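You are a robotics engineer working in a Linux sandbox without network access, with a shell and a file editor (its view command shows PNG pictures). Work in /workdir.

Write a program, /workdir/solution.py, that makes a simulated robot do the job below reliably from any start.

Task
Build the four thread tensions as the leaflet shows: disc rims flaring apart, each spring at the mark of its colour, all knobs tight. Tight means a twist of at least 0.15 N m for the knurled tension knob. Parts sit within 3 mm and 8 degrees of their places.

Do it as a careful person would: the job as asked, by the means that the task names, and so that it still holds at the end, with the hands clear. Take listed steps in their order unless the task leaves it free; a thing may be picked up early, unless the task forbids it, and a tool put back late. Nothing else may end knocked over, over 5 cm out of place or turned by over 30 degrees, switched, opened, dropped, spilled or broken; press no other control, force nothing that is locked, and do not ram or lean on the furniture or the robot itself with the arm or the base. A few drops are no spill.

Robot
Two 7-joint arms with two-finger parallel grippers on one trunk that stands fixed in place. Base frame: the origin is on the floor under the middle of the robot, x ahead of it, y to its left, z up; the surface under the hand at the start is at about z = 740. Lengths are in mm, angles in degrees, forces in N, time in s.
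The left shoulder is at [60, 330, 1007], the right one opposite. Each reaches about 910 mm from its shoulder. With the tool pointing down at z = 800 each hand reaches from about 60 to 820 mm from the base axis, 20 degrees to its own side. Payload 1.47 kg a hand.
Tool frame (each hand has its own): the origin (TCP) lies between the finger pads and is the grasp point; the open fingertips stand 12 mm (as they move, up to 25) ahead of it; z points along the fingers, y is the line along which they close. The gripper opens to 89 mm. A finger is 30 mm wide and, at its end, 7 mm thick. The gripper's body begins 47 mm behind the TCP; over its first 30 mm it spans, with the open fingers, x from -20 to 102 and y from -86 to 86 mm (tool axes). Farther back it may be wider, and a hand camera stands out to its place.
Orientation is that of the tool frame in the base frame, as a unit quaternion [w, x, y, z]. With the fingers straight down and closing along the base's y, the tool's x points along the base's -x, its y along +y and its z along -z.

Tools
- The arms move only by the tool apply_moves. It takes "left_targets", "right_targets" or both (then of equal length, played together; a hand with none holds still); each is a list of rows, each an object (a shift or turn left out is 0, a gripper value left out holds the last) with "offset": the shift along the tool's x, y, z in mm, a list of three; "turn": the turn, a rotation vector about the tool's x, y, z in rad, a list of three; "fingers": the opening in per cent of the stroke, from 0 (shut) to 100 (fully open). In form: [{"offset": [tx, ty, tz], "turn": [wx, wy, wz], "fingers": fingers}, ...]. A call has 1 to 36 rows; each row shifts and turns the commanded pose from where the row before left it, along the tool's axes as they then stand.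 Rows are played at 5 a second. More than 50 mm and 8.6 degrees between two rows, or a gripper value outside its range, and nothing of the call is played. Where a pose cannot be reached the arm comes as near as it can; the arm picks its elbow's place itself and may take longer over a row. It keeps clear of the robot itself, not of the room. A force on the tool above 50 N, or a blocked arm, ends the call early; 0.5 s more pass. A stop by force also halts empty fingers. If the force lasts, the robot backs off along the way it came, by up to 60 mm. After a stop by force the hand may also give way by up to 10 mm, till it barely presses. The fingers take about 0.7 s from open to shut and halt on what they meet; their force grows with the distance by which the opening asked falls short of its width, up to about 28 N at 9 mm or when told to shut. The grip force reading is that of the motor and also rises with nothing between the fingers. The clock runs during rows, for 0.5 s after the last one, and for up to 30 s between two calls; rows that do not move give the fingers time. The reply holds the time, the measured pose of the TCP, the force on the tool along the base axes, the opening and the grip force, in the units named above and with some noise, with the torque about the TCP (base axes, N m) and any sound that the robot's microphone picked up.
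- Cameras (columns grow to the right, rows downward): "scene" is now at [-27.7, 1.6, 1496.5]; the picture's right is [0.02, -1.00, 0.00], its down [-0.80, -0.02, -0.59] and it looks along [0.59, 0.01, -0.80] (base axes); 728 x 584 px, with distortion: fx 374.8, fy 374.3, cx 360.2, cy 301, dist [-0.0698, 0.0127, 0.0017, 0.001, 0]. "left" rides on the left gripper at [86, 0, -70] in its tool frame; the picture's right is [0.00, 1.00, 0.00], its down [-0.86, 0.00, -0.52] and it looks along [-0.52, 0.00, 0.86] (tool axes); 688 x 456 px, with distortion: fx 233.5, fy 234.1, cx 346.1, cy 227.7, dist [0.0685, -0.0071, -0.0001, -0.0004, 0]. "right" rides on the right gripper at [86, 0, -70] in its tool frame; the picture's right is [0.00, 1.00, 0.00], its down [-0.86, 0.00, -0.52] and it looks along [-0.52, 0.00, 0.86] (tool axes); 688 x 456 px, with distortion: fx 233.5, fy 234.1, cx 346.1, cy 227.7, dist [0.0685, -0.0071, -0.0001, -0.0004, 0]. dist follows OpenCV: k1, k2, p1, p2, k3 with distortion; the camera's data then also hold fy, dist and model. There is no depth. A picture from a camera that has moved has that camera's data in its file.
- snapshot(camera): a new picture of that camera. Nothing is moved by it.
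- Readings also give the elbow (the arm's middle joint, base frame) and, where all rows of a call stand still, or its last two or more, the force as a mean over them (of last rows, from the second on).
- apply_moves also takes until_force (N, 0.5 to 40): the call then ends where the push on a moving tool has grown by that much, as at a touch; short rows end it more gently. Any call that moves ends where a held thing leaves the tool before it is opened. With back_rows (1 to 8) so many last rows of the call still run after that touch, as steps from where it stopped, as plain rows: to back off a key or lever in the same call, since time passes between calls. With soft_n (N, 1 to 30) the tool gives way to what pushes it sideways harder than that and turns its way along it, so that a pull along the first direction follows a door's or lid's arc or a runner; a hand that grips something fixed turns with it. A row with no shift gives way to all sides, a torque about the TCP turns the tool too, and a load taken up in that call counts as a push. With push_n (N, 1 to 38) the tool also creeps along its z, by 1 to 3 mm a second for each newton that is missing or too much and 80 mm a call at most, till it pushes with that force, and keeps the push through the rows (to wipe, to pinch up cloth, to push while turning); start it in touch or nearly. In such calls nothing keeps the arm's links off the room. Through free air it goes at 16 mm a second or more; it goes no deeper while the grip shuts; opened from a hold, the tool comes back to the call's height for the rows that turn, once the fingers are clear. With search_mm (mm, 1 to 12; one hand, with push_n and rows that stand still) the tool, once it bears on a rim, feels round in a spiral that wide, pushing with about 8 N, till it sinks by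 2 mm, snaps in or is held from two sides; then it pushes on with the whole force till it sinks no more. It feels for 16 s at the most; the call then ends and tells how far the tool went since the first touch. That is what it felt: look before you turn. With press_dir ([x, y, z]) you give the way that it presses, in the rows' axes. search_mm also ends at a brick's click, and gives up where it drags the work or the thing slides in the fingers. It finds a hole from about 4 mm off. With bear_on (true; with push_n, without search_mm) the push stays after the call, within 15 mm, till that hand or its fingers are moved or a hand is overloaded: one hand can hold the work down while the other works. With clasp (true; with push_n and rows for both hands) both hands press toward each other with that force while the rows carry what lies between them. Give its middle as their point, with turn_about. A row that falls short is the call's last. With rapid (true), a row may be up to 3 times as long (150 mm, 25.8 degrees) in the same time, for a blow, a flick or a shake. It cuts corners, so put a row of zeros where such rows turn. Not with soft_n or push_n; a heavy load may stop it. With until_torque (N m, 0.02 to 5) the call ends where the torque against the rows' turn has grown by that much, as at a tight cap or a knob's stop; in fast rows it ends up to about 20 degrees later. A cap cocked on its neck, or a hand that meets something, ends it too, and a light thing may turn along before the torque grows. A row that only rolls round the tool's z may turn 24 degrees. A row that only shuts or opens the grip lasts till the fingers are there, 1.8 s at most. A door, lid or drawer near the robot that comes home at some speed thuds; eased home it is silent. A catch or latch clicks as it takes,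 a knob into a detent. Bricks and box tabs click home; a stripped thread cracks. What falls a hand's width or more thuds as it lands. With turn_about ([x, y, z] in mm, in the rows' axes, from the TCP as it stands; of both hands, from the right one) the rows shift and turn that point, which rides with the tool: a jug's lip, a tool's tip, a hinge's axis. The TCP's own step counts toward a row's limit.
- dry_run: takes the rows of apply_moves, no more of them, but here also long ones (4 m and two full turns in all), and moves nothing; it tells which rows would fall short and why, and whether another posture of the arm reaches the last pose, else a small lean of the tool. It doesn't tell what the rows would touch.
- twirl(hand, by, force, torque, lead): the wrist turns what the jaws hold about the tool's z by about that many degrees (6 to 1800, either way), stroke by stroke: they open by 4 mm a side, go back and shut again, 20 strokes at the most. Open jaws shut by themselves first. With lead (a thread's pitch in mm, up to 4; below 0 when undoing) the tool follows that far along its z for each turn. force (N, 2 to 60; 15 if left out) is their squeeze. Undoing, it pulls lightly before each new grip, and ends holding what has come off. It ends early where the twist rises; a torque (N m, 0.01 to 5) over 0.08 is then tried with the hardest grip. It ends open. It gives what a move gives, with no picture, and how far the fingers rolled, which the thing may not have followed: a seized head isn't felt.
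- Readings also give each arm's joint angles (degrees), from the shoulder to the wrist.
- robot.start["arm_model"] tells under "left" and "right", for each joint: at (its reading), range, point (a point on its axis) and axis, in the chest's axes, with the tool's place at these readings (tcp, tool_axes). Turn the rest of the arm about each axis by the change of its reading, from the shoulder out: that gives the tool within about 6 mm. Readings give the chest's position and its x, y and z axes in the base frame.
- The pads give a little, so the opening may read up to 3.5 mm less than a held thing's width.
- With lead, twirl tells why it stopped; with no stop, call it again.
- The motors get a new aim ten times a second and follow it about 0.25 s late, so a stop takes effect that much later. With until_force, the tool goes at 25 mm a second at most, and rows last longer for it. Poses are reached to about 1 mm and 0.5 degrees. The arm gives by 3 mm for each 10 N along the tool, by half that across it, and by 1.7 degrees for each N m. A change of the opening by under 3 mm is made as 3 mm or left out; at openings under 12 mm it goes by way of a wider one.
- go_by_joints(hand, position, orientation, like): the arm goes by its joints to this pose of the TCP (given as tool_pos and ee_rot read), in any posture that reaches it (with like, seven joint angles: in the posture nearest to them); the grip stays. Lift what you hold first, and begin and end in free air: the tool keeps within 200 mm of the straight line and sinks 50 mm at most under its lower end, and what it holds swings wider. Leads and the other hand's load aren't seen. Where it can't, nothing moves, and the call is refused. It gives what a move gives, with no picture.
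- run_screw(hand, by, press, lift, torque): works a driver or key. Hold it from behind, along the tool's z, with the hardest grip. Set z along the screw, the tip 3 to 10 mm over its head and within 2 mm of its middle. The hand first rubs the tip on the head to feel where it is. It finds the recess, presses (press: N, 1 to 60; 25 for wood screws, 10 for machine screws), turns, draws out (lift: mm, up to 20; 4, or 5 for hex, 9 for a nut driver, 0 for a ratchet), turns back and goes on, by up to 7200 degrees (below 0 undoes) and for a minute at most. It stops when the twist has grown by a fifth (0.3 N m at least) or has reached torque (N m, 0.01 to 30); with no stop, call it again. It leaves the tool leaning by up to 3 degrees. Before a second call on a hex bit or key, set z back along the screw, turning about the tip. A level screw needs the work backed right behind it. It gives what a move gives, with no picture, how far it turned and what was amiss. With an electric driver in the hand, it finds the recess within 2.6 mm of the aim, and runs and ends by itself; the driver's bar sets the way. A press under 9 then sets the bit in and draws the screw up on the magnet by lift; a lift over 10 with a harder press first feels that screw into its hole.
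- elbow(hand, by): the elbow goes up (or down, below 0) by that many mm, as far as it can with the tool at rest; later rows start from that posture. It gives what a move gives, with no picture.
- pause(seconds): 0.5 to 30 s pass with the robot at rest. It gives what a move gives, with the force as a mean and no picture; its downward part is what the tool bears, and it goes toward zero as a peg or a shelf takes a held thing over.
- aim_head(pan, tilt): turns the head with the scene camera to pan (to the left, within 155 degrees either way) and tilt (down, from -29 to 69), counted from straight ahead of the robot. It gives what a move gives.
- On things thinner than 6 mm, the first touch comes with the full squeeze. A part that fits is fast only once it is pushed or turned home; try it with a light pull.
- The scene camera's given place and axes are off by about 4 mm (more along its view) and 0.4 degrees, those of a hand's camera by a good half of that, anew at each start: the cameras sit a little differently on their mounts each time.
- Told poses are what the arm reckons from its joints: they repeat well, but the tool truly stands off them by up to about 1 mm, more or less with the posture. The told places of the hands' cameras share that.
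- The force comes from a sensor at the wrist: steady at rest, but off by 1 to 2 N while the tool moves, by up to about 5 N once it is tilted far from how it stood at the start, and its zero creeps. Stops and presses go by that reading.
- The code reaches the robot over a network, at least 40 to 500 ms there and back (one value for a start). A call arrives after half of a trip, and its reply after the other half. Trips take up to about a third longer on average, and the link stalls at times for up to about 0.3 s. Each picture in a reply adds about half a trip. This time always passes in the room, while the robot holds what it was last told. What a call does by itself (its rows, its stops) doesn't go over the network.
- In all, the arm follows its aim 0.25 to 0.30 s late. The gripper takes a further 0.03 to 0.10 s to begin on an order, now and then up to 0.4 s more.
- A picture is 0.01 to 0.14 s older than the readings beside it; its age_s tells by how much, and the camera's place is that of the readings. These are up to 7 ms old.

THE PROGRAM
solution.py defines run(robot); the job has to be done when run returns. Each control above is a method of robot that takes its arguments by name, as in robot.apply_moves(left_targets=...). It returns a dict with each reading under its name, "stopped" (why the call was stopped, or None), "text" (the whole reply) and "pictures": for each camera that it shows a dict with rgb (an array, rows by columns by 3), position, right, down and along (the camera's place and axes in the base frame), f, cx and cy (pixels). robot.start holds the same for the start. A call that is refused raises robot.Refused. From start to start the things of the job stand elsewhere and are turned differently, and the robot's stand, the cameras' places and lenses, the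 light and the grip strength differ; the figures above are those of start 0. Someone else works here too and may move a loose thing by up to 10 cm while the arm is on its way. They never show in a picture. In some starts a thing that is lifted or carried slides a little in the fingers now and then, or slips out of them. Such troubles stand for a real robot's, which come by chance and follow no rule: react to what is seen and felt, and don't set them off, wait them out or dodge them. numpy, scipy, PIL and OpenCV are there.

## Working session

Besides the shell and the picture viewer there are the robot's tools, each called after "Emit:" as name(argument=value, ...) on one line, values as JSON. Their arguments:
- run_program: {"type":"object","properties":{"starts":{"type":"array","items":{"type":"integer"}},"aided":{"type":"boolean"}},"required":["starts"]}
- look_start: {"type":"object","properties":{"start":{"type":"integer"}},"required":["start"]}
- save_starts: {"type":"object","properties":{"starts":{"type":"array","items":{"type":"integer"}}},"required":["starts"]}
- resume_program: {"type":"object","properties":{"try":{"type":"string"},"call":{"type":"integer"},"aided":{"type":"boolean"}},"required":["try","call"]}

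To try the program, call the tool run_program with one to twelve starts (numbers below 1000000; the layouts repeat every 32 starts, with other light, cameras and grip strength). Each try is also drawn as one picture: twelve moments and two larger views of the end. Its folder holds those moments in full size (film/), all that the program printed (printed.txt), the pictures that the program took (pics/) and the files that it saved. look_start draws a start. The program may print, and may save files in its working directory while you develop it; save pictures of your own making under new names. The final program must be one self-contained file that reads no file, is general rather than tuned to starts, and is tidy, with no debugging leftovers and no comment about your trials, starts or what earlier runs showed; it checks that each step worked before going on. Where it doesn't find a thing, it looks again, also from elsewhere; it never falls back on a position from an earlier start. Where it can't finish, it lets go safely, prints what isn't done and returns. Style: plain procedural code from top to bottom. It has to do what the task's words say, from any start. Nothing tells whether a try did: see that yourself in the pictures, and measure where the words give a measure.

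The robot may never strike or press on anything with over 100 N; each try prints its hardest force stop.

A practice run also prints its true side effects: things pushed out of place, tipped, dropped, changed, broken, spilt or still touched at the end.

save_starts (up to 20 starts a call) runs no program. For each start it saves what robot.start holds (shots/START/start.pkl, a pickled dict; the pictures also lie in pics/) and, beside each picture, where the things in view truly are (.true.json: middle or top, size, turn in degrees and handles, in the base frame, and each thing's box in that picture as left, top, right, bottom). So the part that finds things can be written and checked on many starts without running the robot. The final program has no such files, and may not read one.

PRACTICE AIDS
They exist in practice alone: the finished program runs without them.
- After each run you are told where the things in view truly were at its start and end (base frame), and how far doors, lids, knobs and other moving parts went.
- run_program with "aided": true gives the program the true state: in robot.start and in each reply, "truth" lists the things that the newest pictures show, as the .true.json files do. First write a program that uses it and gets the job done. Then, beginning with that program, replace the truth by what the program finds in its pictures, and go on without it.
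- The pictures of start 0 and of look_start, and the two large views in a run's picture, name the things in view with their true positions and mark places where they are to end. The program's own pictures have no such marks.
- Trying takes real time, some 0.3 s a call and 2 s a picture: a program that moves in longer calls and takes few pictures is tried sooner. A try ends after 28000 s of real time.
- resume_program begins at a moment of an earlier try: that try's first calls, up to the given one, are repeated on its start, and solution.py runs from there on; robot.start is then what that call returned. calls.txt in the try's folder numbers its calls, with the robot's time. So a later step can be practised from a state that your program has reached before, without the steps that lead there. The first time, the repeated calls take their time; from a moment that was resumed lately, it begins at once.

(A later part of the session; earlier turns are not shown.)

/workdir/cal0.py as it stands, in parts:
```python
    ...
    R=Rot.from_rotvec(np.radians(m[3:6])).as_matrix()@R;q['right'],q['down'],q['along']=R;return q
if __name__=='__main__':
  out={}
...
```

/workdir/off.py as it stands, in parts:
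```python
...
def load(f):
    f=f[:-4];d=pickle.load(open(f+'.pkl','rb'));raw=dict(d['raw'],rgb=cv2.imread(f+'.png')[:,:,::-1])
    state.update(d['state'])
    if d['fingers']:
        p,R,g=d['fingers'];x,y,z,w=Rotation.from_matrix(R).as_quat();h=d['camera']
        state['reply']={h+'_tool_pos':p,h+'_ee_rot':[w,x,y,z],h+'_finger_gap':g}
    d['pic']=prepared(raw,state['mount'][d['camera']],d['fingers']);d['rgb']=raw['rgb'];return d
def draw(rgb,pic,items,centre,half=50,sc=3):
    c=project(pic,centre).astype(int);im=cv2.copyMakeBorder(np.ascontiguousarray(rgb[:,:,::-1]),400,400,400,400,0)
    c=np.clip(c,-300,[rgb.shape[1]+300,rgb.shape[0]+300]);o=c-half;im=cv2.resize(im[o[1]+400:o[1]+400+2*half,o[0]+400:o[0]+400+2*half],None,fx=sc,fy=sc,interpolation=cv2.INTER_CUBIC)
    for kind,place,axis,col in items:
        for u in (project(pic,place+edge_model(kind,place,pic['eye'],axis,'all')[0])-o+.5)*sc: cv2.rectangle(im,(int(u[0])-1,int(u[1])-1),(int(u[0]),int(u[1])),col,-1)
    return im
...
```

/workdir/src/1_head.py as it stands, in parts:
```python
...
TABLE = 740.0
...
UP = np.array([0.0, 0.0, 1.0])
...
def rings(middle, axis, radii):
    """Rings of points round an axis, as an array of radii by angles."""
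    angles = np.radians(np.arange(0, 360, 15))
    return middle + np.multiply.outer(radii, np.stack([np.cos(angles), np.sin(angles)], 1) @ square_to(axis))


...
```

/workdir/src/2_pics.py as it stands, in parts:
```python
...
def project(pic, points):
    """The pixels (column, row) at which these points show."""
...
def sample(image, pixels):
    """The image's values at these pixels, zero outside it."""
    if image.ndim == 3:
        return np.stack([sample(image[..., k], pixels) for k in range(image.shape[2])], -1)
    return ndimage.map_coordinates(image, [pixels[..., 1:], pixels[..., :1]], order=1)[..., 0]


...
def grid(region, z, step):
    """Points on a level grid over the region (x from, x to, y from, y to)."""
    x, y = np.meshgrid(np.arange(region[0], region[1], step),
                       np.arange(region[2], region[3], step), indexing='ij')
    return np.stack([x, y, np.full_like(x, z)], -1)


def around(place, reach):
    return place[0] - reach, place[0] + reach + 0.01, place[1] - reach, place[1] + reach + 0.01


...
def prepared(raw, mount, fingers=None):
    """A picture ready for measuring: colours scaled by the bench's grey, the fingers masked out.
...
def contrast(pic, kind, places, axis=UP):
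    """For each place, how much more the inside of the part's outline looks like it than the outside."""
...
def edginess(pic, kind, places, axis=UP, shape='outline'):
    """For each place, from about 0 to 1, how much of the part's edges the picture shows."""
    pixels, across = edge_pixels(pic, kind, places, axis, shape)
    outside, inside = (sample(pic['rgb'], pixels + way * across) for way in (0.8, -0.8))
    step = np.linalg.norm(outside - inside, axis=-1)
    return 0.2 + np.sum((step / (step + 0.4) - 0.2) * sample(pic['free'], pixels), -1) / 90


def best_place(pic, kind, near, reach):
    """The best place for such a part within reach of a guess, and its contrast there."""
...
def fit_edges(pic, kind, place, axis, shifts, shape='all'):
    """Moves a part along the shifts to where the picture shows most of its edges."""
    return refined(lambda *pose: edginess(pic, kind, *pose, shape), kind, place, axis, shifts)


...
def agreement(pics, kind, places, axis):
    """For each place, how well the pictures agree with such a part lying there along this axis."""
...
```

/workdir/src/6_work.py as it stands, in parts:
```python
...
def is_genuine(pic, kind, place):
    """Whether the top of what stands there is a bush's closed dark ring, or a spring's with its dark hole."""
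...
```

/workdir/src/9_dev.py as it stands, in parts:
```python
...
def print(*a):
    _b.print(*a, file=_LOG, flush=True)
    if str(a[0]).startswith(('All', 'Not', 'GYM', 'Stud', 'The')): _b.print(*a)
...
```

```bash
cd /workdir; cat src/3_grip.py src/4_move.py; cat src/9_dev.py; cat off.py; cat lg.sh; ls runs | tail -30
```

```text
# ---------------------------------------------------------------- the gripper and its room

def fingertip(gap):
    """How far the fingertips stand ahead of the TCP at this opening."""
    return np.interp(gap, [0, 13, 22, 34, 45, 65, STROKE], [24.5, 25.2, 25.1, 24.7, 23.5, 20, 12.4])


def finger_boxes(gap):
    """Both fingers as boxes (low corner, high corner) in the tool frame."""
    tip, half = fingertip(gap), gap / 2
    boxes = []
    for wide, thick, front, back in ((15, 7.5, 0, 18), (15, 13, 18, 40), (17, 19, 40, 52), (20, 36, 52, 64)):
        boxes.append(([-wide, half, tip - back], [wide, half + thick, tip - front]))
        boxes.append(([-wide, -half - thick, tip - back], [wide, -half, tip - front]))
    boxes.append(([-20, -half - 52, -75], [20, half + 52, min(tip - 62, -42)]))
    return np.array(boxes, float)


def gripper_points(gap):
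    """Points all over the fingers, the gripper's body, its camera and the wrist, in the tool frame."""
    body = [([0, -27, -100], [102, 27, -47]), ([-40, -62, -160], [40, 62, -70]), ([-50, -50, -280], [50, 50, -160])]
    points = []
    for low, high in [*finger_boxes(gap), *np.array(body, float)]:
        counts = np.ceil((high - low) / np.interp(high[2], [-70, -15], [14, 4])).astype(int) + 1
        block = np.stack(np.meshgrid(*map(np.linspace, low, high, counts)), -1).reshape(-1, 3)
        points.append(block[np.any((block == low) | (block == high), axis=1)])
    return np.concatenate(points)


def cells(points):
    """The cells of the room's map in which these points lie."""
    rows = np.clip(np.rint((points[..., 0] - ROOM[0]) / CELL), 0, (ROOM[1] - ROOM[0]) / CELL - 1)
    columns = np.clip(np.rint((points[..., 1] - ROOM[2]) / CELL), 0, (ROOM[3] - ROOM[2]) / CELL - 1)
    return rows.astype(int), columns.astype(int)


def widened(heights, margin):
    """The height map with everything on it grown sideways by this margin."""
    size = 2 * int(round(margin / CELL)) + 1
    return cv2.dilate(heights, cv2.getStructuringElement(cv2.MORPH_ELLIPSE, (size, size)))


def seat_height(layers):
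    """The height of a stack of so many layers."""
    return PANEL_TOP + sum(SIZE[layer][1] for layer in LAYERS[:layers])


def next_seat(index, camera='scene'):
    """Where the next part on this stud is to rest."""
    return np.r_[stud_top(state['panel'][camera], index)[:2], seat_height(state['built'][index])]


def skyline(but_part=None, but_stud=None):
    """A map of how high things stand on the bench, without one part or one stud."""
    posts = [(place, 8, RACK_SEAT + 7) for place in state['pins']]
    for part in state['parts']:
        points = part['place'] + hull(part['kind'], part['axis'])
        if part is not but_part:
            posts.append((points.mean(0), apart(points, points.mean(0)).max() - 0.01, points[:, 2].max()))
    for index, built in enumerate(state['built']):
        stud = stud_top(state['panel']['scene'], index)
        guide = on_panel(state['panel']['scene'], mark_place(index) + [STUD_BEHIND_MARK + 22, -24, 0])
        posts.append((guide, 5, PANEL_TOP + 19))
        posts += [(stud, SIZE[LAYERS[k]][0] / 2, seat_height(k + 1)) for k in range(built)]
        if index != but_stud:
            posts.append((stud, 4, STUD_TOP))
    heights = np.full_like(state['ground'], TABLE)
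    for place, radius, top in sorted(posts, key=lambda post: post[2]):
        row, column = cells(place)
        cv2.circle(heights, (int(column), int(row)), int(np.ceil(radius / CELL)), float(top), -1)
    return np.maximum(heights, state['ground'])


def clearance(heights, points):
    """How far the lowest of these points stays above the things under it."""
    return np.min(points[..., 2] - heights[cells(points)], -1)


# ---------------------------------------------------------------- moving

def command(name, **arguments):
    """Calls one of the robot's controls, and raises Lost if the held part has left the fingers meanwhile."""
    reply = state['reply'] = getattr(state['robot'], name)(**arguments)
    held = state['held']
    if held and (stopped_by('held thing left') or reading(held['hand'], 'finger_gap') < held['gap'] - 3.5):
        state['held'] = None
        raise Lost
    return reply


def stopped_by(words):
    """Whether these words are in the reason for which the last call was stopped."""
    return words in (state['reply']['stopped'] or '')


def reading(hand, name):
    return state['reply'][f'{hand}_{name}']


def tool_pose(hand):
    w, x, y, z = reading(hand, 'ee_rot')
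    return np.array(reading(hand, 'tool_pos'), float), Rotation.from_quat([x, y, z, w]).as_matrix()


def look(camera):
    """A new picture from this camera, ready for measuring."""
    raw = state['robot'].snapshot(camera=camera)['pictures'][camera]
    fingers = (*tool_pose(camera), reading(camera, 'finger_gap')) if camera in HANDS else None
    return prepared(raw, state['mount'][camera], fingers)


def shoulder(hand):
    return np.array([60.0, 330.0 * SIDE[hand], 1007.0])


def outward(hand, position):
    """The heading from the hand's shoulder to this position."""
    return heading(position - shoulder(hand))


def stretch(hand, position, axes):
    """How far from the shoulder the wrist has to be for this pose of the tool."""
    back = position - WRIST_BACK * axes[:, 2] - shoulder(hand)
    along = back @ axes[:, 2]
    return np.hypot(along, np.linalg.norm(back - along * axes[:, 2]) - 76)


def axes_of(angles):
    """The tool's axes from its lean (a level rotation vector) and the heading of its camera side."""
    return turned([angles[0], angles[1], 0]) @ turned([0, 0, angles[2]]) @ np.diag([1.0, -1, -1])


def angles_of(axes, near):
    """The reverse of axes_of, with the heading as near as can be to a given one."""
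    lean = unit(np.cross(-UP, axes[:, 2])) * np.degrees(np.arccos(np.clip(-axes[2, 2], -1, 1)))
    return np.array([lean[0], lean[1], near + (heading(turned(-lean) @ axes[:, 0]) - near + 180) % 360 - 180])


def tool_axes(yaw, tilt, roll=0.0):
    """The fingers tilted from straight down toward the heading yaw; without roll the camera is on that side."""
    return axes_of([*(tilt * level(yaw - 90))[:2], yaw + roll])


def glide(hand, *poses, step=45.0, gap=None, settle=2, **guard):
    """Moves the tool in straight lines through poses (position, axes). Tells whether it got there."""
    position, axes = tool_pose(hand)
    angles = angles_of(axes, outward(hand, position) + SIDE[hand] * reading(hand, 'joint angles')[6])
    rows = []
    for goal, goal_axes in poses:
        goal_angles = angles_of(goal_axes, outward(hand, goal))
        count = int(max(np.linalg.norm(goal - position) / step, np.linalg.norm(goal_angles - angles) / 7.5)) + 1
        for point, angles in zip(np.linspace(position, goal, count + 1)[1:],
                                 np.linspace(angles, goal_angles, count + 1)[1:]):
            rows.append({'offset': (axes.T @ (point - position)).tolist(),
                         'turn': Rotation.from_matrix(axes.T @ axes_of(angles)).as_rotvec().tolist()})
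            position, axes = point, axes_of(angles)
    rows += [{'offset': [0, 0, 0]} for _ in range(settle)]
    if gap is not None:
        rows[0]['fingers'] = 100 * gap / STROKE
    for first in range(0, len(rows), 36):
        if command('apply_moves', **{f'{hand}_targets': rows[first:first + 36]}, **guard)['stopped']:
            return False
    return True


def set_fingers(hand, gap):
    command('apply_moves', **{f'{hand}_targets': [{'fingers': 100 * gap / STROKE}]})


def shut_on(hand, width):
    """Shuts the fingers. Tells whether they have met something of this width."""
    set_fingers(hand, width - SQUEEZE)
    return abs(reading(hand, 'finger_gap') - width) < 3.5


def rise(hand, height=TRAVEL, step=25.0):
    position, axes = tool_pose(hand)
    if position[2] < height - 1:
        glide(hand, (np.r_[position[:2], height], axes), step=step)


def lower(hand, height, force, step=0.8):
    """Lowers the tool to that height or until it bears; a stop counts only if it gets no further."""
    for _ in range(8):
        position, axes = tool_pose(hand)
        if glide(hand, (np.r_[position[:2], height], axes), step=step, settle=1, until_force=force):
            return True
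        if position[2] - tool_pose(hand)[0][2] < 0.8:
            break
    return False


def is_at(hand, goal, goal_axes, within):
    position, axes = tool_pose(hand)
    return np.linalg.norm(position - goal) < within and np.trace(axes.T @ goal_axes) > 2.998


def in_the_open(position):
    """The nearest place that is high over the work and well in front of the leaflets."""
    return np.array([min(position[0], FRONT), position[1], max(position[2], TRAVEL + 25)])


def swing(hand, goal, axes):
    """Takes the arm by its joints to this pose, which brings its elbow up and unwinds its wrist."""
    x, y, z, w = Rotation.from_matrix(axes).as_quat()
    out = outward(hand, goal - WRIST_BACK * axes[:, 2])
    like = [-SIDE[hand] * out, 0, 0, 120, 0, 45, SIDE[hand] * (angles_of(axes, out)[2] - out)]
    try:
        command('go_by_joints', hand=hand, position=goal.tolist(), orientation=[w, x, y, z], like=like)
    except state['robot'].Refused:
        return False
    return is_at(hand, goal, axes, 10)


def cross_over(hand, goal, goal_axes, gap=None):
    """Goes to a pose at travelling height or above, keeping in front of the leaflets. Tells whether it arrived."""
    rise(hand)
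    position, axes = tool_pose(hand)
    wound = abs(reading(hand, 'joint angles')[2]) > 60
    if wound or apart(position, goal) > 100 or np.trace(axes.T @ goal_axes) < 2.7:
        glide(hand, (in_the_open(position), axes))
        if not swing(hand, in_the_open(goal), goal_axes):
            glide(hand, (np.r_[in_the_open(goal)[:2], goal[2]], goal_axes))
    glide(hand, (goal, goal_axes), gap=gap)
    if apart(tool_pose(hand)[0], goal) > 3:
        glide(hand, (goal + 4 * UP, goal_axes), (goal, goal_axes))
    return is_at(hand, goal, goal_axes, 6)


def travel(hand, goal, goal_axes, gap=None):
    """Takes the tool up, over and down to a pose, with the other hand out of the way. Tells whether it arrived."""
    for other in state['working'] - {hand}:
        park(other)
    state['working'] = {hand}
    above = np.r_[goal[:2], max(goal[2], TRAVEL)]
    if not cross_over(hand, above, goal_axes, gap):
        clear = np.array([430.0, 100.0 * SIDE[hand], 1000.0])
        cross_over(hand, clear, tool_axes(outward(hand, clear), 0))
        if not cross_over(hand, above, goal_axes, gap):
            return False
    return goal[2] >= TRAVEL or glide(hand, (goal, goal_axes), step=20, until_force=8)


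def park(hand):
    """Takes the hand to its own side, out of the way of the other and of the head's view."""
    cross_over(hand, np.array([400.0, 480.0 * SIDE[hand], 990.0]), tool_axes(0, 0))
    state['working'] -= {hand}


# ---- dev
import pickle as _pk, copy as _cp, time as _tm, os as _os, traceback as _tb
_L = {'n': 0, 'truth': []}
def _r(v, d=1): return np.round(v, d).tolist() if v is not None else None
def _st():
    return _cp.deepcopy({k: v for k, v in state.items() if k not in ('robot', 'reply', 'ground', 'leaflets', 'rack', 'clutter')})
def look(camera):
    rep = state['robot'].snapshot(camera=camera)
    raw = rep['pictures'][camera]
    fingers = (*tool_pose(camera), reading(camera, 'finger_gap')) if camera in HANDS else None
    _L['n'] += 1
    t = rep.get('truth'); _L['truth'] = t if isinstance(t, list) else (t or {}).get('things', [])
    _L['recent'] = (_L.get('recent', []) + [_L['truth']])[-3:]
    import inspect
    fr = inspect.stack()[1]
    loc = fr.frame.f_locals
    name = f"p{_L['n']:03d}_{fr.function}_{loc.get('kind') or (loc.get('part') or loc.get('plan') or {}).get('kind') or camera}"
    cv2.imwrite(name + '.png', raw['rgb'][:, :, ::-1])
    _pk.dump({'raw': {k: v for k, v in raw.items() if k != 'rgb'}, 'fingers': fingers, 'camera': camera, 'truth': _L['truth'], 'state': _st(),
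              'loc': {k: _cp.deepcopy(loc[k]) for k in ('plan', 'part', 'kind', 'index', 'place') if k in loc}}, open(name + '.pkl', 'wb'))
    _L['name'] = name
    return prepared(raw, state['mount'][camera], fingers)
def _near(place, kind, recent=False):
    c = [t for t in (sum(_L['recent'], []) if recent else _L['truth']) if 'centre' in t and (kind if kind in DISCS else layer_of(kind)) in t['name']]
    t = min(c, key=lambda t: np.linalg.norm(np.array(t['centre']) - place), default=None)
    return t if t and np.linalg.norm(np.array(t['centre']) - place) < 60 else None
def _wrap(name, after):
    f = globals()[name]
    def g(*a, **k):
        out = f(*a, **k)
        after(out, *a, **k)
        return out
    globals()[name] = g
def _t(): return f"[{state['reply']['t']:.0f}]"
def _txt(out): return [l[:200] for l in out['text'].split('\n') if not l.startswith(('left_', 'right_', 'chest', 'head', 't:')) and 'joints allow' not in l]
_command = command
def command(name, **k):
    try: return _command(name, **k)
    finally:
        out = state['reply']
        if out is not _L.get('last'):
            _L['last'] = out
            h = 'left' if 'left_targets' in k or k.get('hand') == 'left' else 'right'
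            if out.get('stopped'): print('    stop', name, k.get('until_force'), out['stopped'][:60], _r(out[h + '_tool_pos']), out[h + '_ft_force'])
            snd = [l for l in out['text'].split('\n') if 'heard' in l.lower()]
            if snd: print('    SOUND', snd)
_wrap('calibrate', lambda o, h: print(_t(), 'cal', h, _r(state['mount'][h], 2), _r(state['panel'][h], 2)))
_wrap('survey', lambda o: print(_t(), 'survey', _r(state['mount']['scene'][:3]), ' '.join(f"{p['kind']}({p['place'][0]:.0f},{p['place'][1]:.0f}){p['score']:.2f}" for p in state['parts'])))
def _tilt(R): return round(upright_tilt(R[2]))
def _ch(o, kind, index):
    print(_t(), '== choose', kind, index, o and (_r(o[0]['place']), 'lean', round(lean_of(o[0]['axis'])), o[1]['hand'], 'tilt', _tilt(o[1]['take']), 'cost', _r(o[1]['cost']), 'w', o[1]['width'], 'yaws', _r([heading(o[1][k][:, 1]) + 90 for k in ('take', 'put') if o[1][k] is not None], 0), 'RESCUE' * (o[1]['put'] is None)))
_wrap('choose', _ch)
def _cl(o, hand, part):
    t = _near(part['place'], part['kind'])
    print('  close', _L['name'], o, _r(part['place']), t and ('err', _r(part['place'][:2] - t['centre'][:2]), 'tilt', t['tilt']))
_wrap('close_look', _cl)
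_wrap('take', lambda o, part, plan: print('  take', reading(plan['hand'], 'finger_gap'), _r(plan['hold']), _r(reading(plan['hand'], 'joint angles'), 0)))
_wrap('shut_on', lambda o, h, w: o or print('  SHUT', reading(h, 'finger_gap'), w))
def _mh(o, pic, plan):
    kind = plan['kind']; p, R = tool_pose(plan['hand']); mid = p + R @ (plan['hold'] + plan['axis'] * SIZE[layer_of(kind)][1] / 2)
    t = _near(mid, kind)
    print('  hold', _L['name'], _r(plan['hold']), 'lean', _r(lean_of(R @ plan['axis'])), t and ('err', _r(mid - t['centre']), 'tilt', t['tilt']), kind in DISCS and _r(groove_depth(pic, p + R @ plan['hold'], R @ plan['axis']), 3))
_wrap('measure_hold', _mh)
_wrap('refit_panel', lambda o, pic, panel, c: (o is None or np.abs(o - panel).max() > 1.5) and print('  refit', None if o is None else _r(o - panel, 2)))
_wrap('thread_on', lambda o, plan: print('  thread', o, _r(tool_pose(plan['hand'])[0] + tool_pose(plan['hand'])[1] @ plan['hold']), reading(plan['hand'], 'ft_force')))
def _se(o, plan):
    t = _near(next_seat(plan['index']), plan['kind'])
    print('  seated', _L['name'], o, t and (t['centre'], t['tilt']))
_wrap('is_seated', _se)
_wrap('set_down', lambda o, plan: print('  set_down', _r(tool_pose(plan['hand'])[0]), 'tilt', _tilt(tool_pose(plan['hand'])[1]), 'lean', _r(lean_of(tool_pose(plan['hand'])[1] @ plan['axis']))))
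_wrap('hand_over', lambda o, plan: print('  hand_over', plan['hand'], _r(plan['hold']), _r(plan['axis']), plan['gap']))
def _sy(o, kind, near, reach):
    def one(p):
        m = p['place'] + p['axis'] * SIZE[layer_of(kind)][1] / 2; t = _near(m, kind, True)
        return f"{_r(m, 0)} {lean_of(p['axis']):.0f} {p['score']:.2f}" + (f" T{_r(m - t['centre'])} {t['tilt']}" if t and np.linalg.norm(m - t['centre']) < 15 else '')
    print(' ', _t(), 'strays', _L['name'][:4], _r(near, 0), reach, ' | '.join(one(p) for p in o[:3]))
_wrap('strays', _sy)
def _gl(o, hand, *poses, **k):
    p, R = tool_pose(hand); e = p - poses[-1][0]
    if o and np.linalg.norm(e) > 4.5 and k.get('settle') != 0:
        print('    off', hand, _r(poses[-1][0]), _r(e), _r(np.degrees(Rotation.from_matrix(R @ poses[-1][1].T).as_rotvec())), 'stretch', _r(stretch(hand, *poses[-1]), 0), _r(reading(hand, 'joint angles'), 0), _txt(state['reply']))
_wrap('glide', _gl)
_wrap('travel', lambda o, h, g, R, **k: o or print('    TRAVEL failed', h, _r(g, 0), _r(angles_of(R, 0), 0)))
_wrap('swing', lambda o, h, g, R: o or print('    SWING refused', h, _r(g, 0), _r(angles_of(R, 0), 0), _r(stretch(h, g, R), 0), _r(reading(h, 'joint angles'), 0)))
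import builtins as _b
_LOG = open('log.txt', 'w')
def print(*a):
    _b.print(*a, file=_LOG, flush=True)
    if str(a[0]).startswith(('All', 'Not', 'GYM', 'Stud', 'The')): _b.print(*a)
_wrap('feel_for_stud', lambda o, plan, touch, axes: o < 11 and print('  feel', plan['kind'], _r(o)))
import pickle,json,glob,time,sys
exec(''.join(open(f).read() for f in sorted(glob.glob('/workdir/src/[1-8]_*.py'))))
def old(f,mount):
    d=pickle.load(open(f,'rb'));h='left' if np.linalg.norm(np.array(d['last']['left_tool_pos'])-d['pic']['position'])<130 else 'right'
    state['reply']=d['last']
    return prepared(d['pic'],mount,(*tool_pose(h),reading(h,'finger_gap'))),h
def load(f):
    f=f[:-4];d=pickle.load(open(f+'.pkl','rb'));raw=dict(d['raw'],rgb=cv2.imread(f+'.png')[:,:,::-1])
    state.update(d['state'])
    if d['fingers']:
        p,R,g=d['fingers'];x,y,z,w=Rotation.from_matrix(R).as_quat();h=d['camera']
        state['reply']={h+'_tool_pos':p,h+'_ee_rot':[w,x,y,z],h+'_finger_gap':g}
    d['pic']=prepared(raw,state['mount'][d['camera']],d['fingers']);d['rgb']=raw['rgb'];return d
def draw(rgb,pic,items,centre,half=50,sc=3):
    c=project(pic,centre).astype(int);im=cv2.copyMakeBorder(np.ascontiguousarray(rgb[:,:,::-1]),400,400,400,400,0)
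    c=np.clip(c,-300,[rgb.shape[1]+300,rgb.shape[0]+300]);o=c-half;im=cv2.resize(im[o[1]+400:o[1]+400+2*half,o[0]+400:o[0]+400+2*half],None,fx=sc,fy=sc,interpolation=cv2.INTER_CUBIC)
    for kind,place,axis,col in items:
        for u in (project(pic,place+edge_model(kind,place,pic['eye'],axis,'all')[0])-o+.5)*sc: cv2.rectangle(im,(int(u[0])-1,int(u[1])-1),(int(u[0]),int(u[1])),col,-1)
    return im
def mont(f,ims,cols):
    ims=list(ims)
    while len(ims)%cols: ims.append(ims[0]*0)
    cv2.imwrite(f,np.vstack([np.hstack(ims[k:k+cols]) for k in range(0,len(ims),cols)]))
def label(im,s): cv2.putText(im,s,(3,13),0,.42,(0,255,255),1);return im
#!/bin/bash
tail -n +4 runs/$1/log.txt | grep -v "stop apply_moves [24]\|stop twirl\|^The \|seated.*False None\|SOUND" | sed 's/ | \[[^|]*\] [0-9]* -\?0\.[0-3][0-9]//g; s/, /,/g; s/\.0,/,/g; s/\.0\]/]/g; s/'"'"'//g; s/stopped in row [0-9]* (\w* hand): the force on the tool change\?d\?//' | cut -c1-${2:-170}
019_start31
020_start14
020_start22
020_start23
020_start24
020_start26
020_start27
020_start28
020_start29
020_start30
020_start31
021_start3
022_start29
022_start4
022_start9
023_start4
024_start4
025_start4
026_start1000
026_start1001
026_start1002
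026_start1003
026_start1004
026_start1005
026_start1006
026_start1007
026_start1008
026_start1009
026_start1010
026_start1011
```

```bash
cd /workdir; ls runs/026_start1007 runs/026_start1007/pics | head -40; ls runs/026_start1007/pics | wc -l; cat runs/026_start1007/printed.txt; grep -n "snapshot" runs/026_start1007/calls.txt | sed -n 15,70p | cut -c1-120
```

```text
runs/026_start1007:
calls.txt
film
film.png
pics
printed.txt
solution.py

runs/026_start1007/pics:
000_left.json
000_left.png
000_right.json
000_right.png
000_scene.json
000_scene.png
010_scene.json
010_scene.png
015_left.json
015_left.png
017_left.json
017_left.png
022_left.json
022_left.png
024_left.json
024_left.png
029_left.json
029_left.png
031_left.json
031_left.png
036_left.json
036_left.png
038_left.json
038_left.png
048_right.json
048_right.png
050_right.json
050_right.png
055_right.json
055_right.png
057_right.json
292
Not finished: no bush for the blue stud is to be found within reach.
Stud 2 from the left still lacks: steel, brass, spring, knob.
Stud 3 from the left still lacks: steel, brass, spring, knob.
Stud 4 from the left still lacks: bush, steel, brass, spring, knob.
53:53 72.6 s snapshot
57:57 77.8 s snapshot
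59:59 79.8 s snapshot
63:63 86.2 s snapshot
68:68 96.0 s snapshot
79:79 113.3 s snapshot
88:88 131.9 s snapshot
94:94 141.2 s snapshot
105:105 158.8 s snapshot
113:113 174.7 s snapshot
119:119 184.3 s snapshot
130:130 201.9 s snapshot
138:138 217.1 s snapshot
144:144 227.3 s snapshot
148:148 234.6 s snapshot
154:154 244.2 s snapshot
165:165 260.9 s snapshot
173:173 276.2 s snapshot
179:179 286.0 s snapshot
183:183 292.4 s snapshot
194:194 309.8 s snapshot
207:207 492.1 s snapshot
215:215 507.1 s snapshot
226:226 523.8 s snapshot
236:236 539.0 s snapshot
244:244 553.8 s snapshot
250:250 565.0 s snapshot
261:261 584.1 s snapshot
269:269 599.0 s snapshot
278:278 614.6 s snapshot
284:284 623.4 s snapshot
288:288 628.4 s snapshot
293:293 634.8 s snapshot
297:297 641.1 s snapshot
301:301 646.7 s snapshot
305:305 652.4 s snapshot
309:309 670.4 s snapshot
313:313 676.1 s snapshot
317:317 681.7 s snapshot
319:319 696.9 s snapshot
323:323 703.4 s snapshot
327:327 709.8 s snapshot
329:329 713.9 s snapshot
333:333 720.6 s snapshot
337:337 727.5 s snapshot
341:341 732.5 s snapshot
345:345 738.2 s snapshot
349:349 743.8 s snapshot
351:351 758.9 s snapshot
355:355 764.6 s snapshot
359:359 770.3 s snapshot
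366:366 780.8 s snapshot
370:370 786.5 s snapshot
374:374 792.1 s snapshot
381:381 809.0 s snapshot
385:385 814.6 s snapshot
```

```bash
cd /workdir; ls runs/026_start1007/pics | grep scene.png; cat > t28.py <<'E'
exec(open('off.py').read())
import os
D='runs/026_start1007/pics/'
def rawof(n):
    j=json.load(open(D+n+'.json')); j['rgb']=cv2.imread(D+n+'.png')[:,:,::-1]; return j
print(json.load(open(D+'010_scene.json')))
E
python3 t28.py
```

```text
000_scene.png
010_scene.png
076_scene.png
335_scene.png
{'position': [-26.0, -0.0, 1498.6], 'right': [-0.001, -1.0, 0.0], 'down': [-0.7872, 0.0008, -0.6167], 'along': [0.6167, -0.0006, -0.7872], 'f': 361.6, 'cx': 360.2, 'cy': 301.0, 'fy': 361.1, 'dist': [-0.0698, 0.0127, 0.0017, 0.001, 0], 'model': 'radial', 'age_s': 0.037}
```

View /workdir/runs/026_start1007/pics/063_scene.png

```text
The path /workdir/runs/026_start1007/pics/063_scene.png does not exist. Please provide a valid path.
```

```bash
cd /workdir; ls runs/026_start1007/pics | grep png | tr '\n' ' '; python3 -c "
import cv2
a=cv2.imread('runs/026_start1007/pics/076_scene.png');b=cv2.imread('runs/026_start1007/pics/335_scene.png')
import numpy as np
cv2.imwrite('v/a.png',np.hstack([cv2.resize(x[120:360,200:520],None,fx=2.4,fy=2.4,interpolation=cv2.INTER_CUBIC) for x in (a,b)]))"
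```

```text
000_left.png 000_right.png 000_scene.png 010_scene.png 015_left.png 017_left.png 022_left.png 024_left.png 029_left.png 031_left.png 036_left.png 038_left.png 048_right.png 050_right.png 055_right.png 057_right.png 062_right.png 064_right.png 069_right.png 071_right.png 076_scene.png 082_left.png 096_left.png 107_left.png 115_left.png 128_left.png 137_left.png 144_left.png 157_left.png 166_left.png 173_left.png 177_left.png 184_left.png 196_left.png 205_left.png 212_left.png 216_left.png 228_left.png 244_left.png 253_right.png 264_right.png 275_right.png 283_right.png 290_right.png 301_right.png 310_right.png 319_left.png 326_left.png 330_left.png 335_scene.png 339_right.png 343_right.png 347_right.png 352_right.png 356_right.png 360_right.png 362_right.png 366_right.png 371_right.png 373_right.png 377_right.png 381_right.png 385_right.png 389_right.png 394_right.png 396_right.png 400_right.png 404_right.png 411_left.png 416_left.png 420_left.png 427_right.png 431_right.png 435_right.png 440_right.png 444_right.png 448_right.png 452_right.png 456_right.png 460_right.png 465_right.png 469_right.png 473_right.png 475_right.png 479_right.png 483_right.png 490_left.png 495_left.png 499_left.png 506_right.png 510_right.png 514_right.png 519_right.png 523_right.png 527_right.png 534_left.png 538_left.png 542_left.png 550_right.png 554_right.png 558_right.png 562_right.png 566_right.png 570_right.png 572_right.png 577_right.png 581_right.png 588_left.png 592_left.png 596_left.png 600_left.png 605_left.png 609_left.png 611_left.png 615_left.png 619_left.png 626_right.png 630_right.png 635_right.png 639_right.png 643_right.png 647_right.png 651_right.png 655_right.png 659_right.png 666_left.png 671_left.png 675_left.png 679_left.png 683_left.png 687_left.png 689_left.png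 693_left.png 697_left.png 705_right.png 709_right.png 713_right.png 720_left.png 724_left.png 728_left.png 731_left.png 735_left.png 739_left.png 741_left.png 745_left.png 749_left.png 
```

View /workdir/v/a.png

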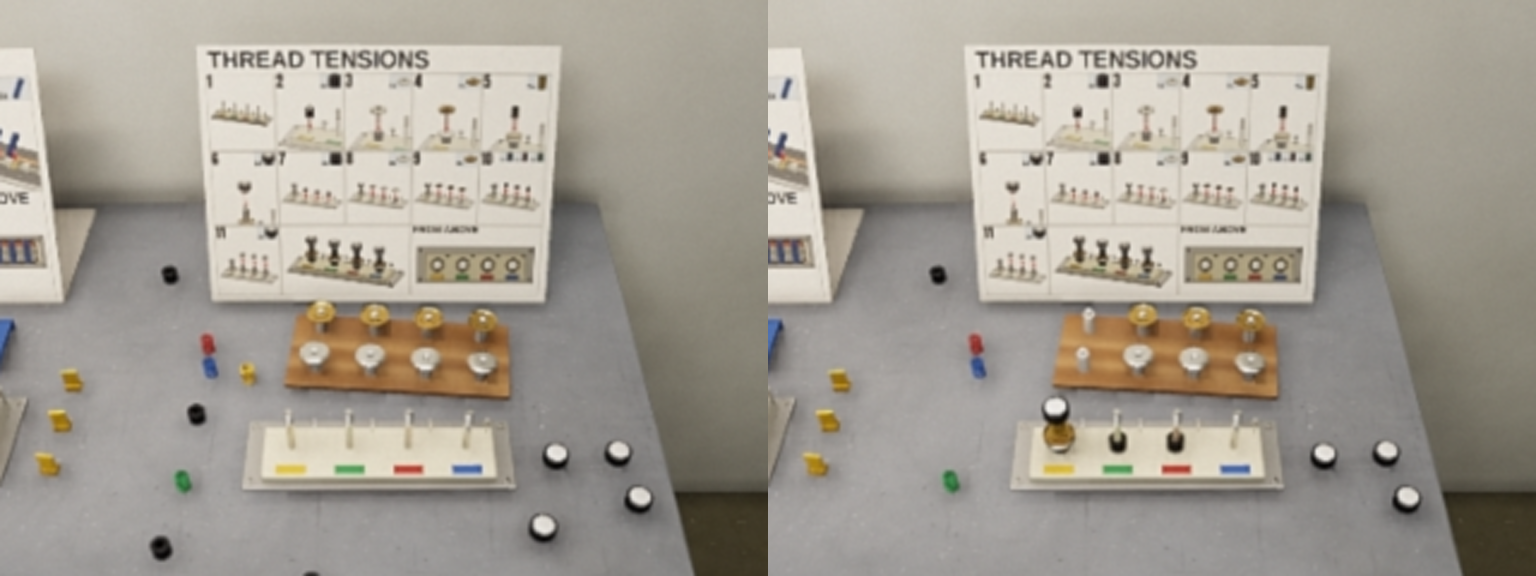

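```bash
cd /workdir; python3 -c "
import cv2,json,numpy as np
ims=[]
for n in ('310_right','319_left','326_left','330_left'):
    ims.append(cv2.imread('runs/026_start1007/pics/%s.png'%n)); print(n,json.load(open('runs/026_start1007/pics/%s.json'%n)))
cv2.imwrite('v/a.png',np.vstack([np.hstack(ims[:2]),np.hstack(ims[2:])]))"; sed -n 270,290p runs/026_start1007/calls.txt | cut -c1-200
```

```text
310_right {'position': [562.4, 3.6, 960.8], 'right': [0.881, -0.4732, -0.0056], 'down': [-0.4692, -0.875, 0.1187], 'along': [-0.0611, -0.1019, -0.993], 'f': 233.5, 'cx': 346.1, 'cy': 227.7, 'fy': 234.1, 'dist': [0.0685, -0.0071, -0.0001, -0.0004, 0], 'model': 'radial', 'age_s': 0.044}
319_left {'position': [852.8, 264.3, 932.4], 'right': [-0.082, -0.9966, -0.0019], 'down': [-0.9953, 0.082, -0.0511], 'along': [0.0511, -0.0023, -0.9987], 'f': 233.5, 'cx': 346.1, 'cy': 227.7, 'fy': 234.1, 'dist': [0.0685, -0.0071, -0.0001, -0.0004, 0], 'model': 'radial', 'age_s': 0.037}
326_left {'position': [569.4, 462.7, 964.6], 'right': [0.2588, -0.9659, -0.0015], 'down': [-0.9588, -0.2571, 0.1205], 'along': [-0.1168, -0.0298, -0.9927], 'f': 233.5, 'cx': 346.1, 'cy': 227.7, 'fy': 234.1, 'dist': [0.0685, -0.0071, -0.0001, -0.0004, 0], 'model': 'radial', 'age_s': 0.014}
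330_left {'position': [629.4, 473.6, 981.3], 'right': [0.2399, -0.9708, -0.0013], 'down': [-0.9455, -0.2333, -0.2269], 'along': [0.22, 0.0556, -0.974], 'f': 233.5, 'cx': 346.1, 'cy': 227.7, 'fy': 234.1, 'dist': [0.0685, -0.0071, -0.0001, -0.0004, 0], 'model': 'radial', 'age_s': 0.038}
270 600.8 s apply_moves
271 602.0 s apply_moves
272 604.3 s go_by_joints
273 605.5 s apply_moves
274 606.8 s apply_moves
275 608.8 s go_by_joints
276 610.9 s apply_moves
277 614.5 s apply_moves
278 614.6 s snapshot
279 616.6 s apply_moves
280 618.6 s apply_moves
281 620.0 s go_by_joints
282 621.3 s apply_moves
283 623.3 s apply_moves
284 623.4 s snapshot
285 624.9 s apply_moves
286 626.5 s apply_moves
287 628.3 s apply_moves
288 628.4 s snapshot
289 629.9 s apply_moves
290 631.1 s apply_moves
```

View /workdir/v/a.png

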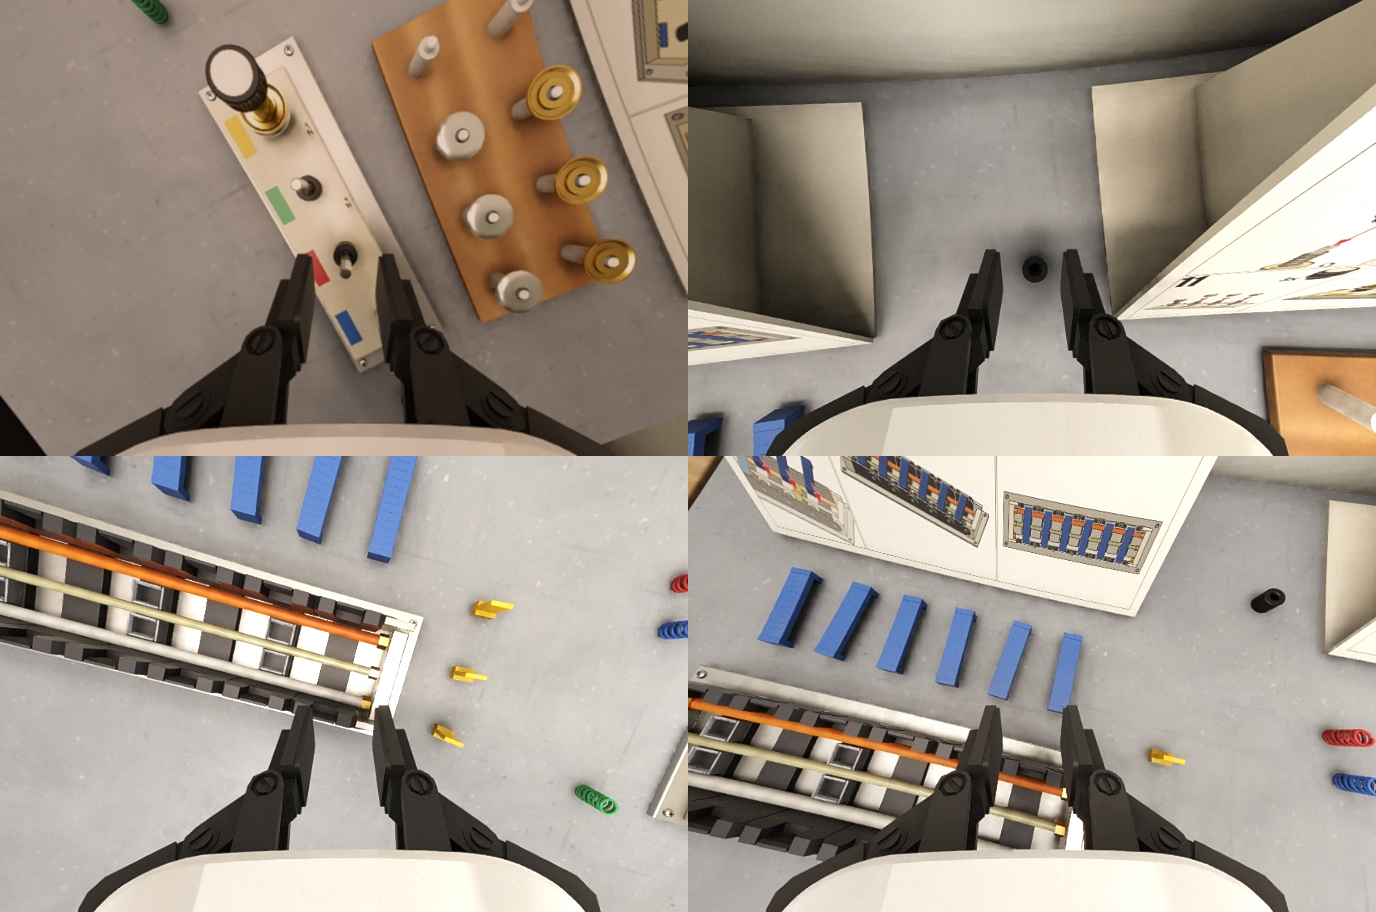

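```bash
cd /workdir; cat > t28.py <<'E'
exec(open('off.py').read())
import os
def picof(f,gap):
    j=json.load(open(f+'.json')); j['rgb']=cv2.imread(f+'.png')[:,:,::-1]
    C=np.array([j['right'],j['down'],j['along']]); T=np.array([[0,1,0],[-.857,0,-.515],[-.515,0,.857]])
    R=C.T@T; u,_,v=np.linalg.svd(R);R=u@v
    p=np.array(j['position'])-R@[86,0,-70]
    return prepared(j,np.zeros(6),(p,R,gap)),j['rgb']
if __name__=='__main__':
    pic,rgb=picof('runs/026_start1007/pics/319_left',33)
    pl,sc=best_place(pic,'bush',np.array([828,265,740.]),9);print(pl,sc)
    pl=fit_edges(pic,'bush',pl,UP,np.eye(3)[:2])[0]
    print(pl,agreement([pic],'bush',pl,UP),edginess(pic,'bush',pl,UP,'all'),contrast(pic,'bush',pl),is_genuine(pic,'bush',pl))
    for r in (2,7.5,11,12,14,18,25,40):
        print(r, np.round(sample(pic['value'],project(pic,rings(pl+16*UP,UP,r))).mean(),2))
    print(rgb[300,347], pic['rgb'][300,347])
    cv2.imwrite('v/a.png',np.hstack([draw(rgb,pic,[],pl,40,8),draw(rgb,pic,[('bush',pl,UP,(0,255,0))],pl,40,8)]))
E
python3 t28.py
```

```text
[831.5 266.5 740. ] 0.2486128
[830.88296204 266.19793091 740.        ] 0.6873536 0.4401173 0.24723628 True
2 0.02
7.5 0.15
11 0.45
12 0.47
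14 0.52
18 0.6
25 0.6
40 0.64
[127 122 118] [0.7175199 0.7121356 0.7119777]
```

View /workdir/v/a.png

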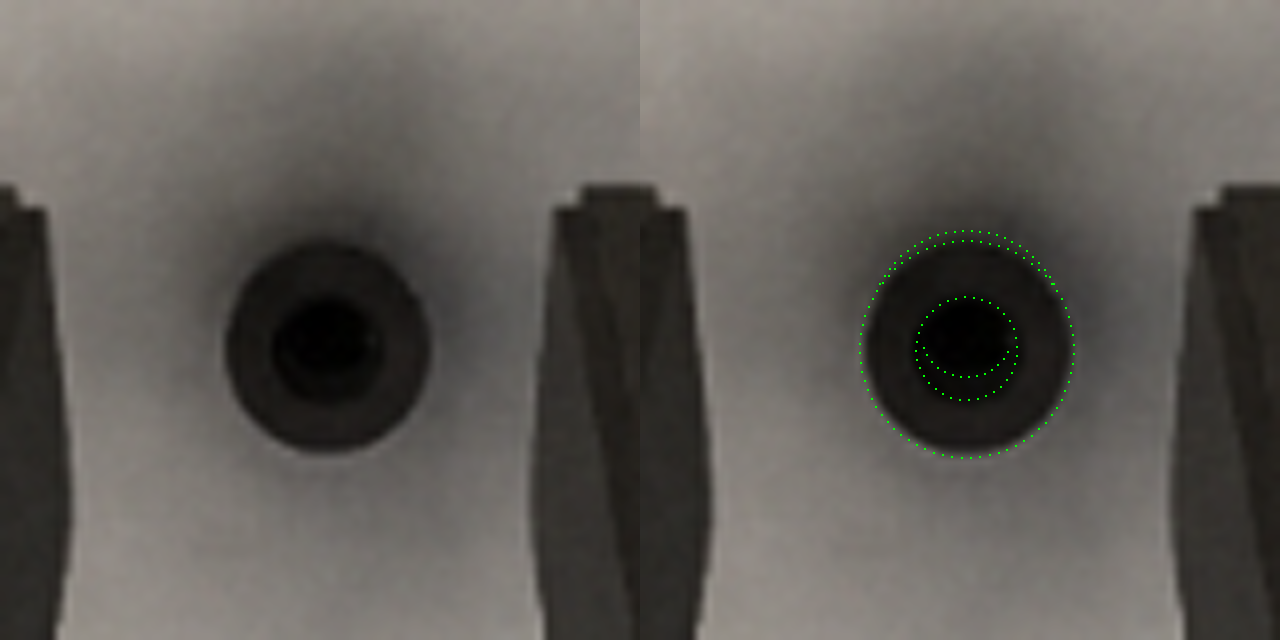

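```bash
cd /workdir; cat > t29.py <<'E'
exec(open('off.py').read())
from multiprocessing import Pool
def grey(pic,rgb,region,step=8):
    pixels = project(pic, grid(region, TABLE, step))
    bench = sample(rgb.astype(np.float32), pixels)[sample(pic['free'], pixels) > 0.99]
    bench = bench[(np.ptp(bench, axis=1) < 0.25 * bench.max(1)) & (bench.max(1) > 50)]
    if len(bench) > 20:
        bench = bench[bench.sum(1) <= np.percentile(bench.sum(1), 75)]
    return np.median(bench, 0).mean() if len(bench) else 140
def one(f):
    try: d=load(f)
    except Exception as e: return None
    if not d['fingers']: return None
    pic=d['pic'];g0=grey(pic,d['rgb'],(300,780,-250,380))
    return f,pic['tcp'],g0,[grey(pic,d['rgb'],around(pic['tcp'],r))/g0 for r in (240,160)]
fs=sorted(glob.glob('runs/019_*/p*.png')+glob.glob('runs/020_*/p*.png')+glob.glob('runs/015_*/p*close*.png'))
print(len(fs))
with Pool(8) as P: R=[r for r in P.map(one,fs) if r]
import collections
G=collections.defaultdict(list)
for f,t,g,r in R: G[f.split('/')[-1].split('_')[1]].append(r)
for k,v in G.items(): print(k,len(v),np.round(np.percentile(v,[0,1,10,50,90,99,100],axis=0).T,2).tolist())
for f,t,g,r in sorted(R,key=lambda r:r[3][0])[:12]: print(f,np.round(t),round(g),np.round(r,2))
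for f,t,g,r in sorted(R,key=lambda r:-r[3][0])[:6]: print(f,np.round(t),round(g),np.round(r,2))
E
nproc; time python3 t29.py
```

```text
2
1974
close 612 [[0.59, 0.75, 0.83, 0.98, 1.03, 1.17, 1.21], [0.64, 0.72, 0.8, 0.97, 1.02, 1.12, 1.16]]
calibrate 208 [[0.84, 0.84, 0.91, 0.98, 1.0, 1.03, 1.04], [0.85, 0.86, 0.92, 0.98, 1.01, 1.06, 1.07]]
views 585 [[0.44, 0.54, 0.88, 0.98, 1.01, 1.04, 1.26], [0.46, 0.54, 0.83, 0.96, 1.02, 1.06, 1.29]]
thread 282 [[0.78, 0.81, 0.87, 0.98, 1.01, 1.04, 1.06], [0.78, 0.81, 0.86, 0.98, 1.01, 1.05, 1.1]]
is 238 [[0.79, 0.79, 0.86, 0.98, 1.01, 1.07, 1.1], [0.78, 0.79, 0.85, 0.98, 1.01, 1.07, 1.08]]
right 12 [[0.95, 0.95, 0.96, 0.98, 0.99, 1.0, 1.0], [0.95, 0.95, 0.95, 0.99, 1.0, 1.01, 1.01]]
runs/019_start30/p169_views_of_left.png [202.   8. 890.] 183 [0.44 0.48]
runs/020_start24/p126_views_of_left.png [217. 106. 891.] 178 [0.44 0.46]
runs/020_start24/p127_views_of_left.png [228.  70. 891.] 176 [0.47 0.49]
runs/019_start30/p173_views_of_right.png [202.  -2. 890.] 155 [0.49 0.52]
runs/020_start24/p142_views_of_left.png [243.  47. 889.] 167 [0.49 0.53]
runs/020_start24/p141_views_of_left.png [243.  17. 891.] 164 [0.52 0.56]
runs/019_start30/p170_views_of_left.png [203.   9. 890.] 160 [0.54 0.6 ]
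runs/020_start24/p116_views_of_left.png [256. 266. 890.] 182 [0.55 0.97]
runs/020_start24/p143_views_of_left.png [243.  48. 891.] 174 [0.56 0.62]
runs/020_start24/p125_views_of_left.png [217. 106. 890.] 176 [0.56 0.54]
runs/020_start24/p128_views_of_left.png [227.  69. 890.] 164 [0.56 0.58]
runs/020_start24/p140_views_of_left.png [243.  17. 890.] 178 [0.57 0.64]
runs/019_start30/p197_views_of_right.png [ 349. -363.  890.] 123 [1.26 1.29]
runs/015_start17/p025_close_look_brass.png [724.  75. 844.] 139 [1.21 1.14]
runs/015_start25/p059_close_look_brass.png [710.  92. 845.] 124 [1.18 1.1 ]
runs/020_start28/p025_close_look_brass.png [716. 140. 844.] 125 [1.18 1.16]
runs/015_start15/p076_close_look_red.png [753. 128. 828.] 141 [1.17 1.14]
runs/020_start24/p025_close_look_brass.png [761.  57. 844.] 169 [1.17 1.12]
real	0m37.575s
user	0m55.862s
sys	0m15.880s
```

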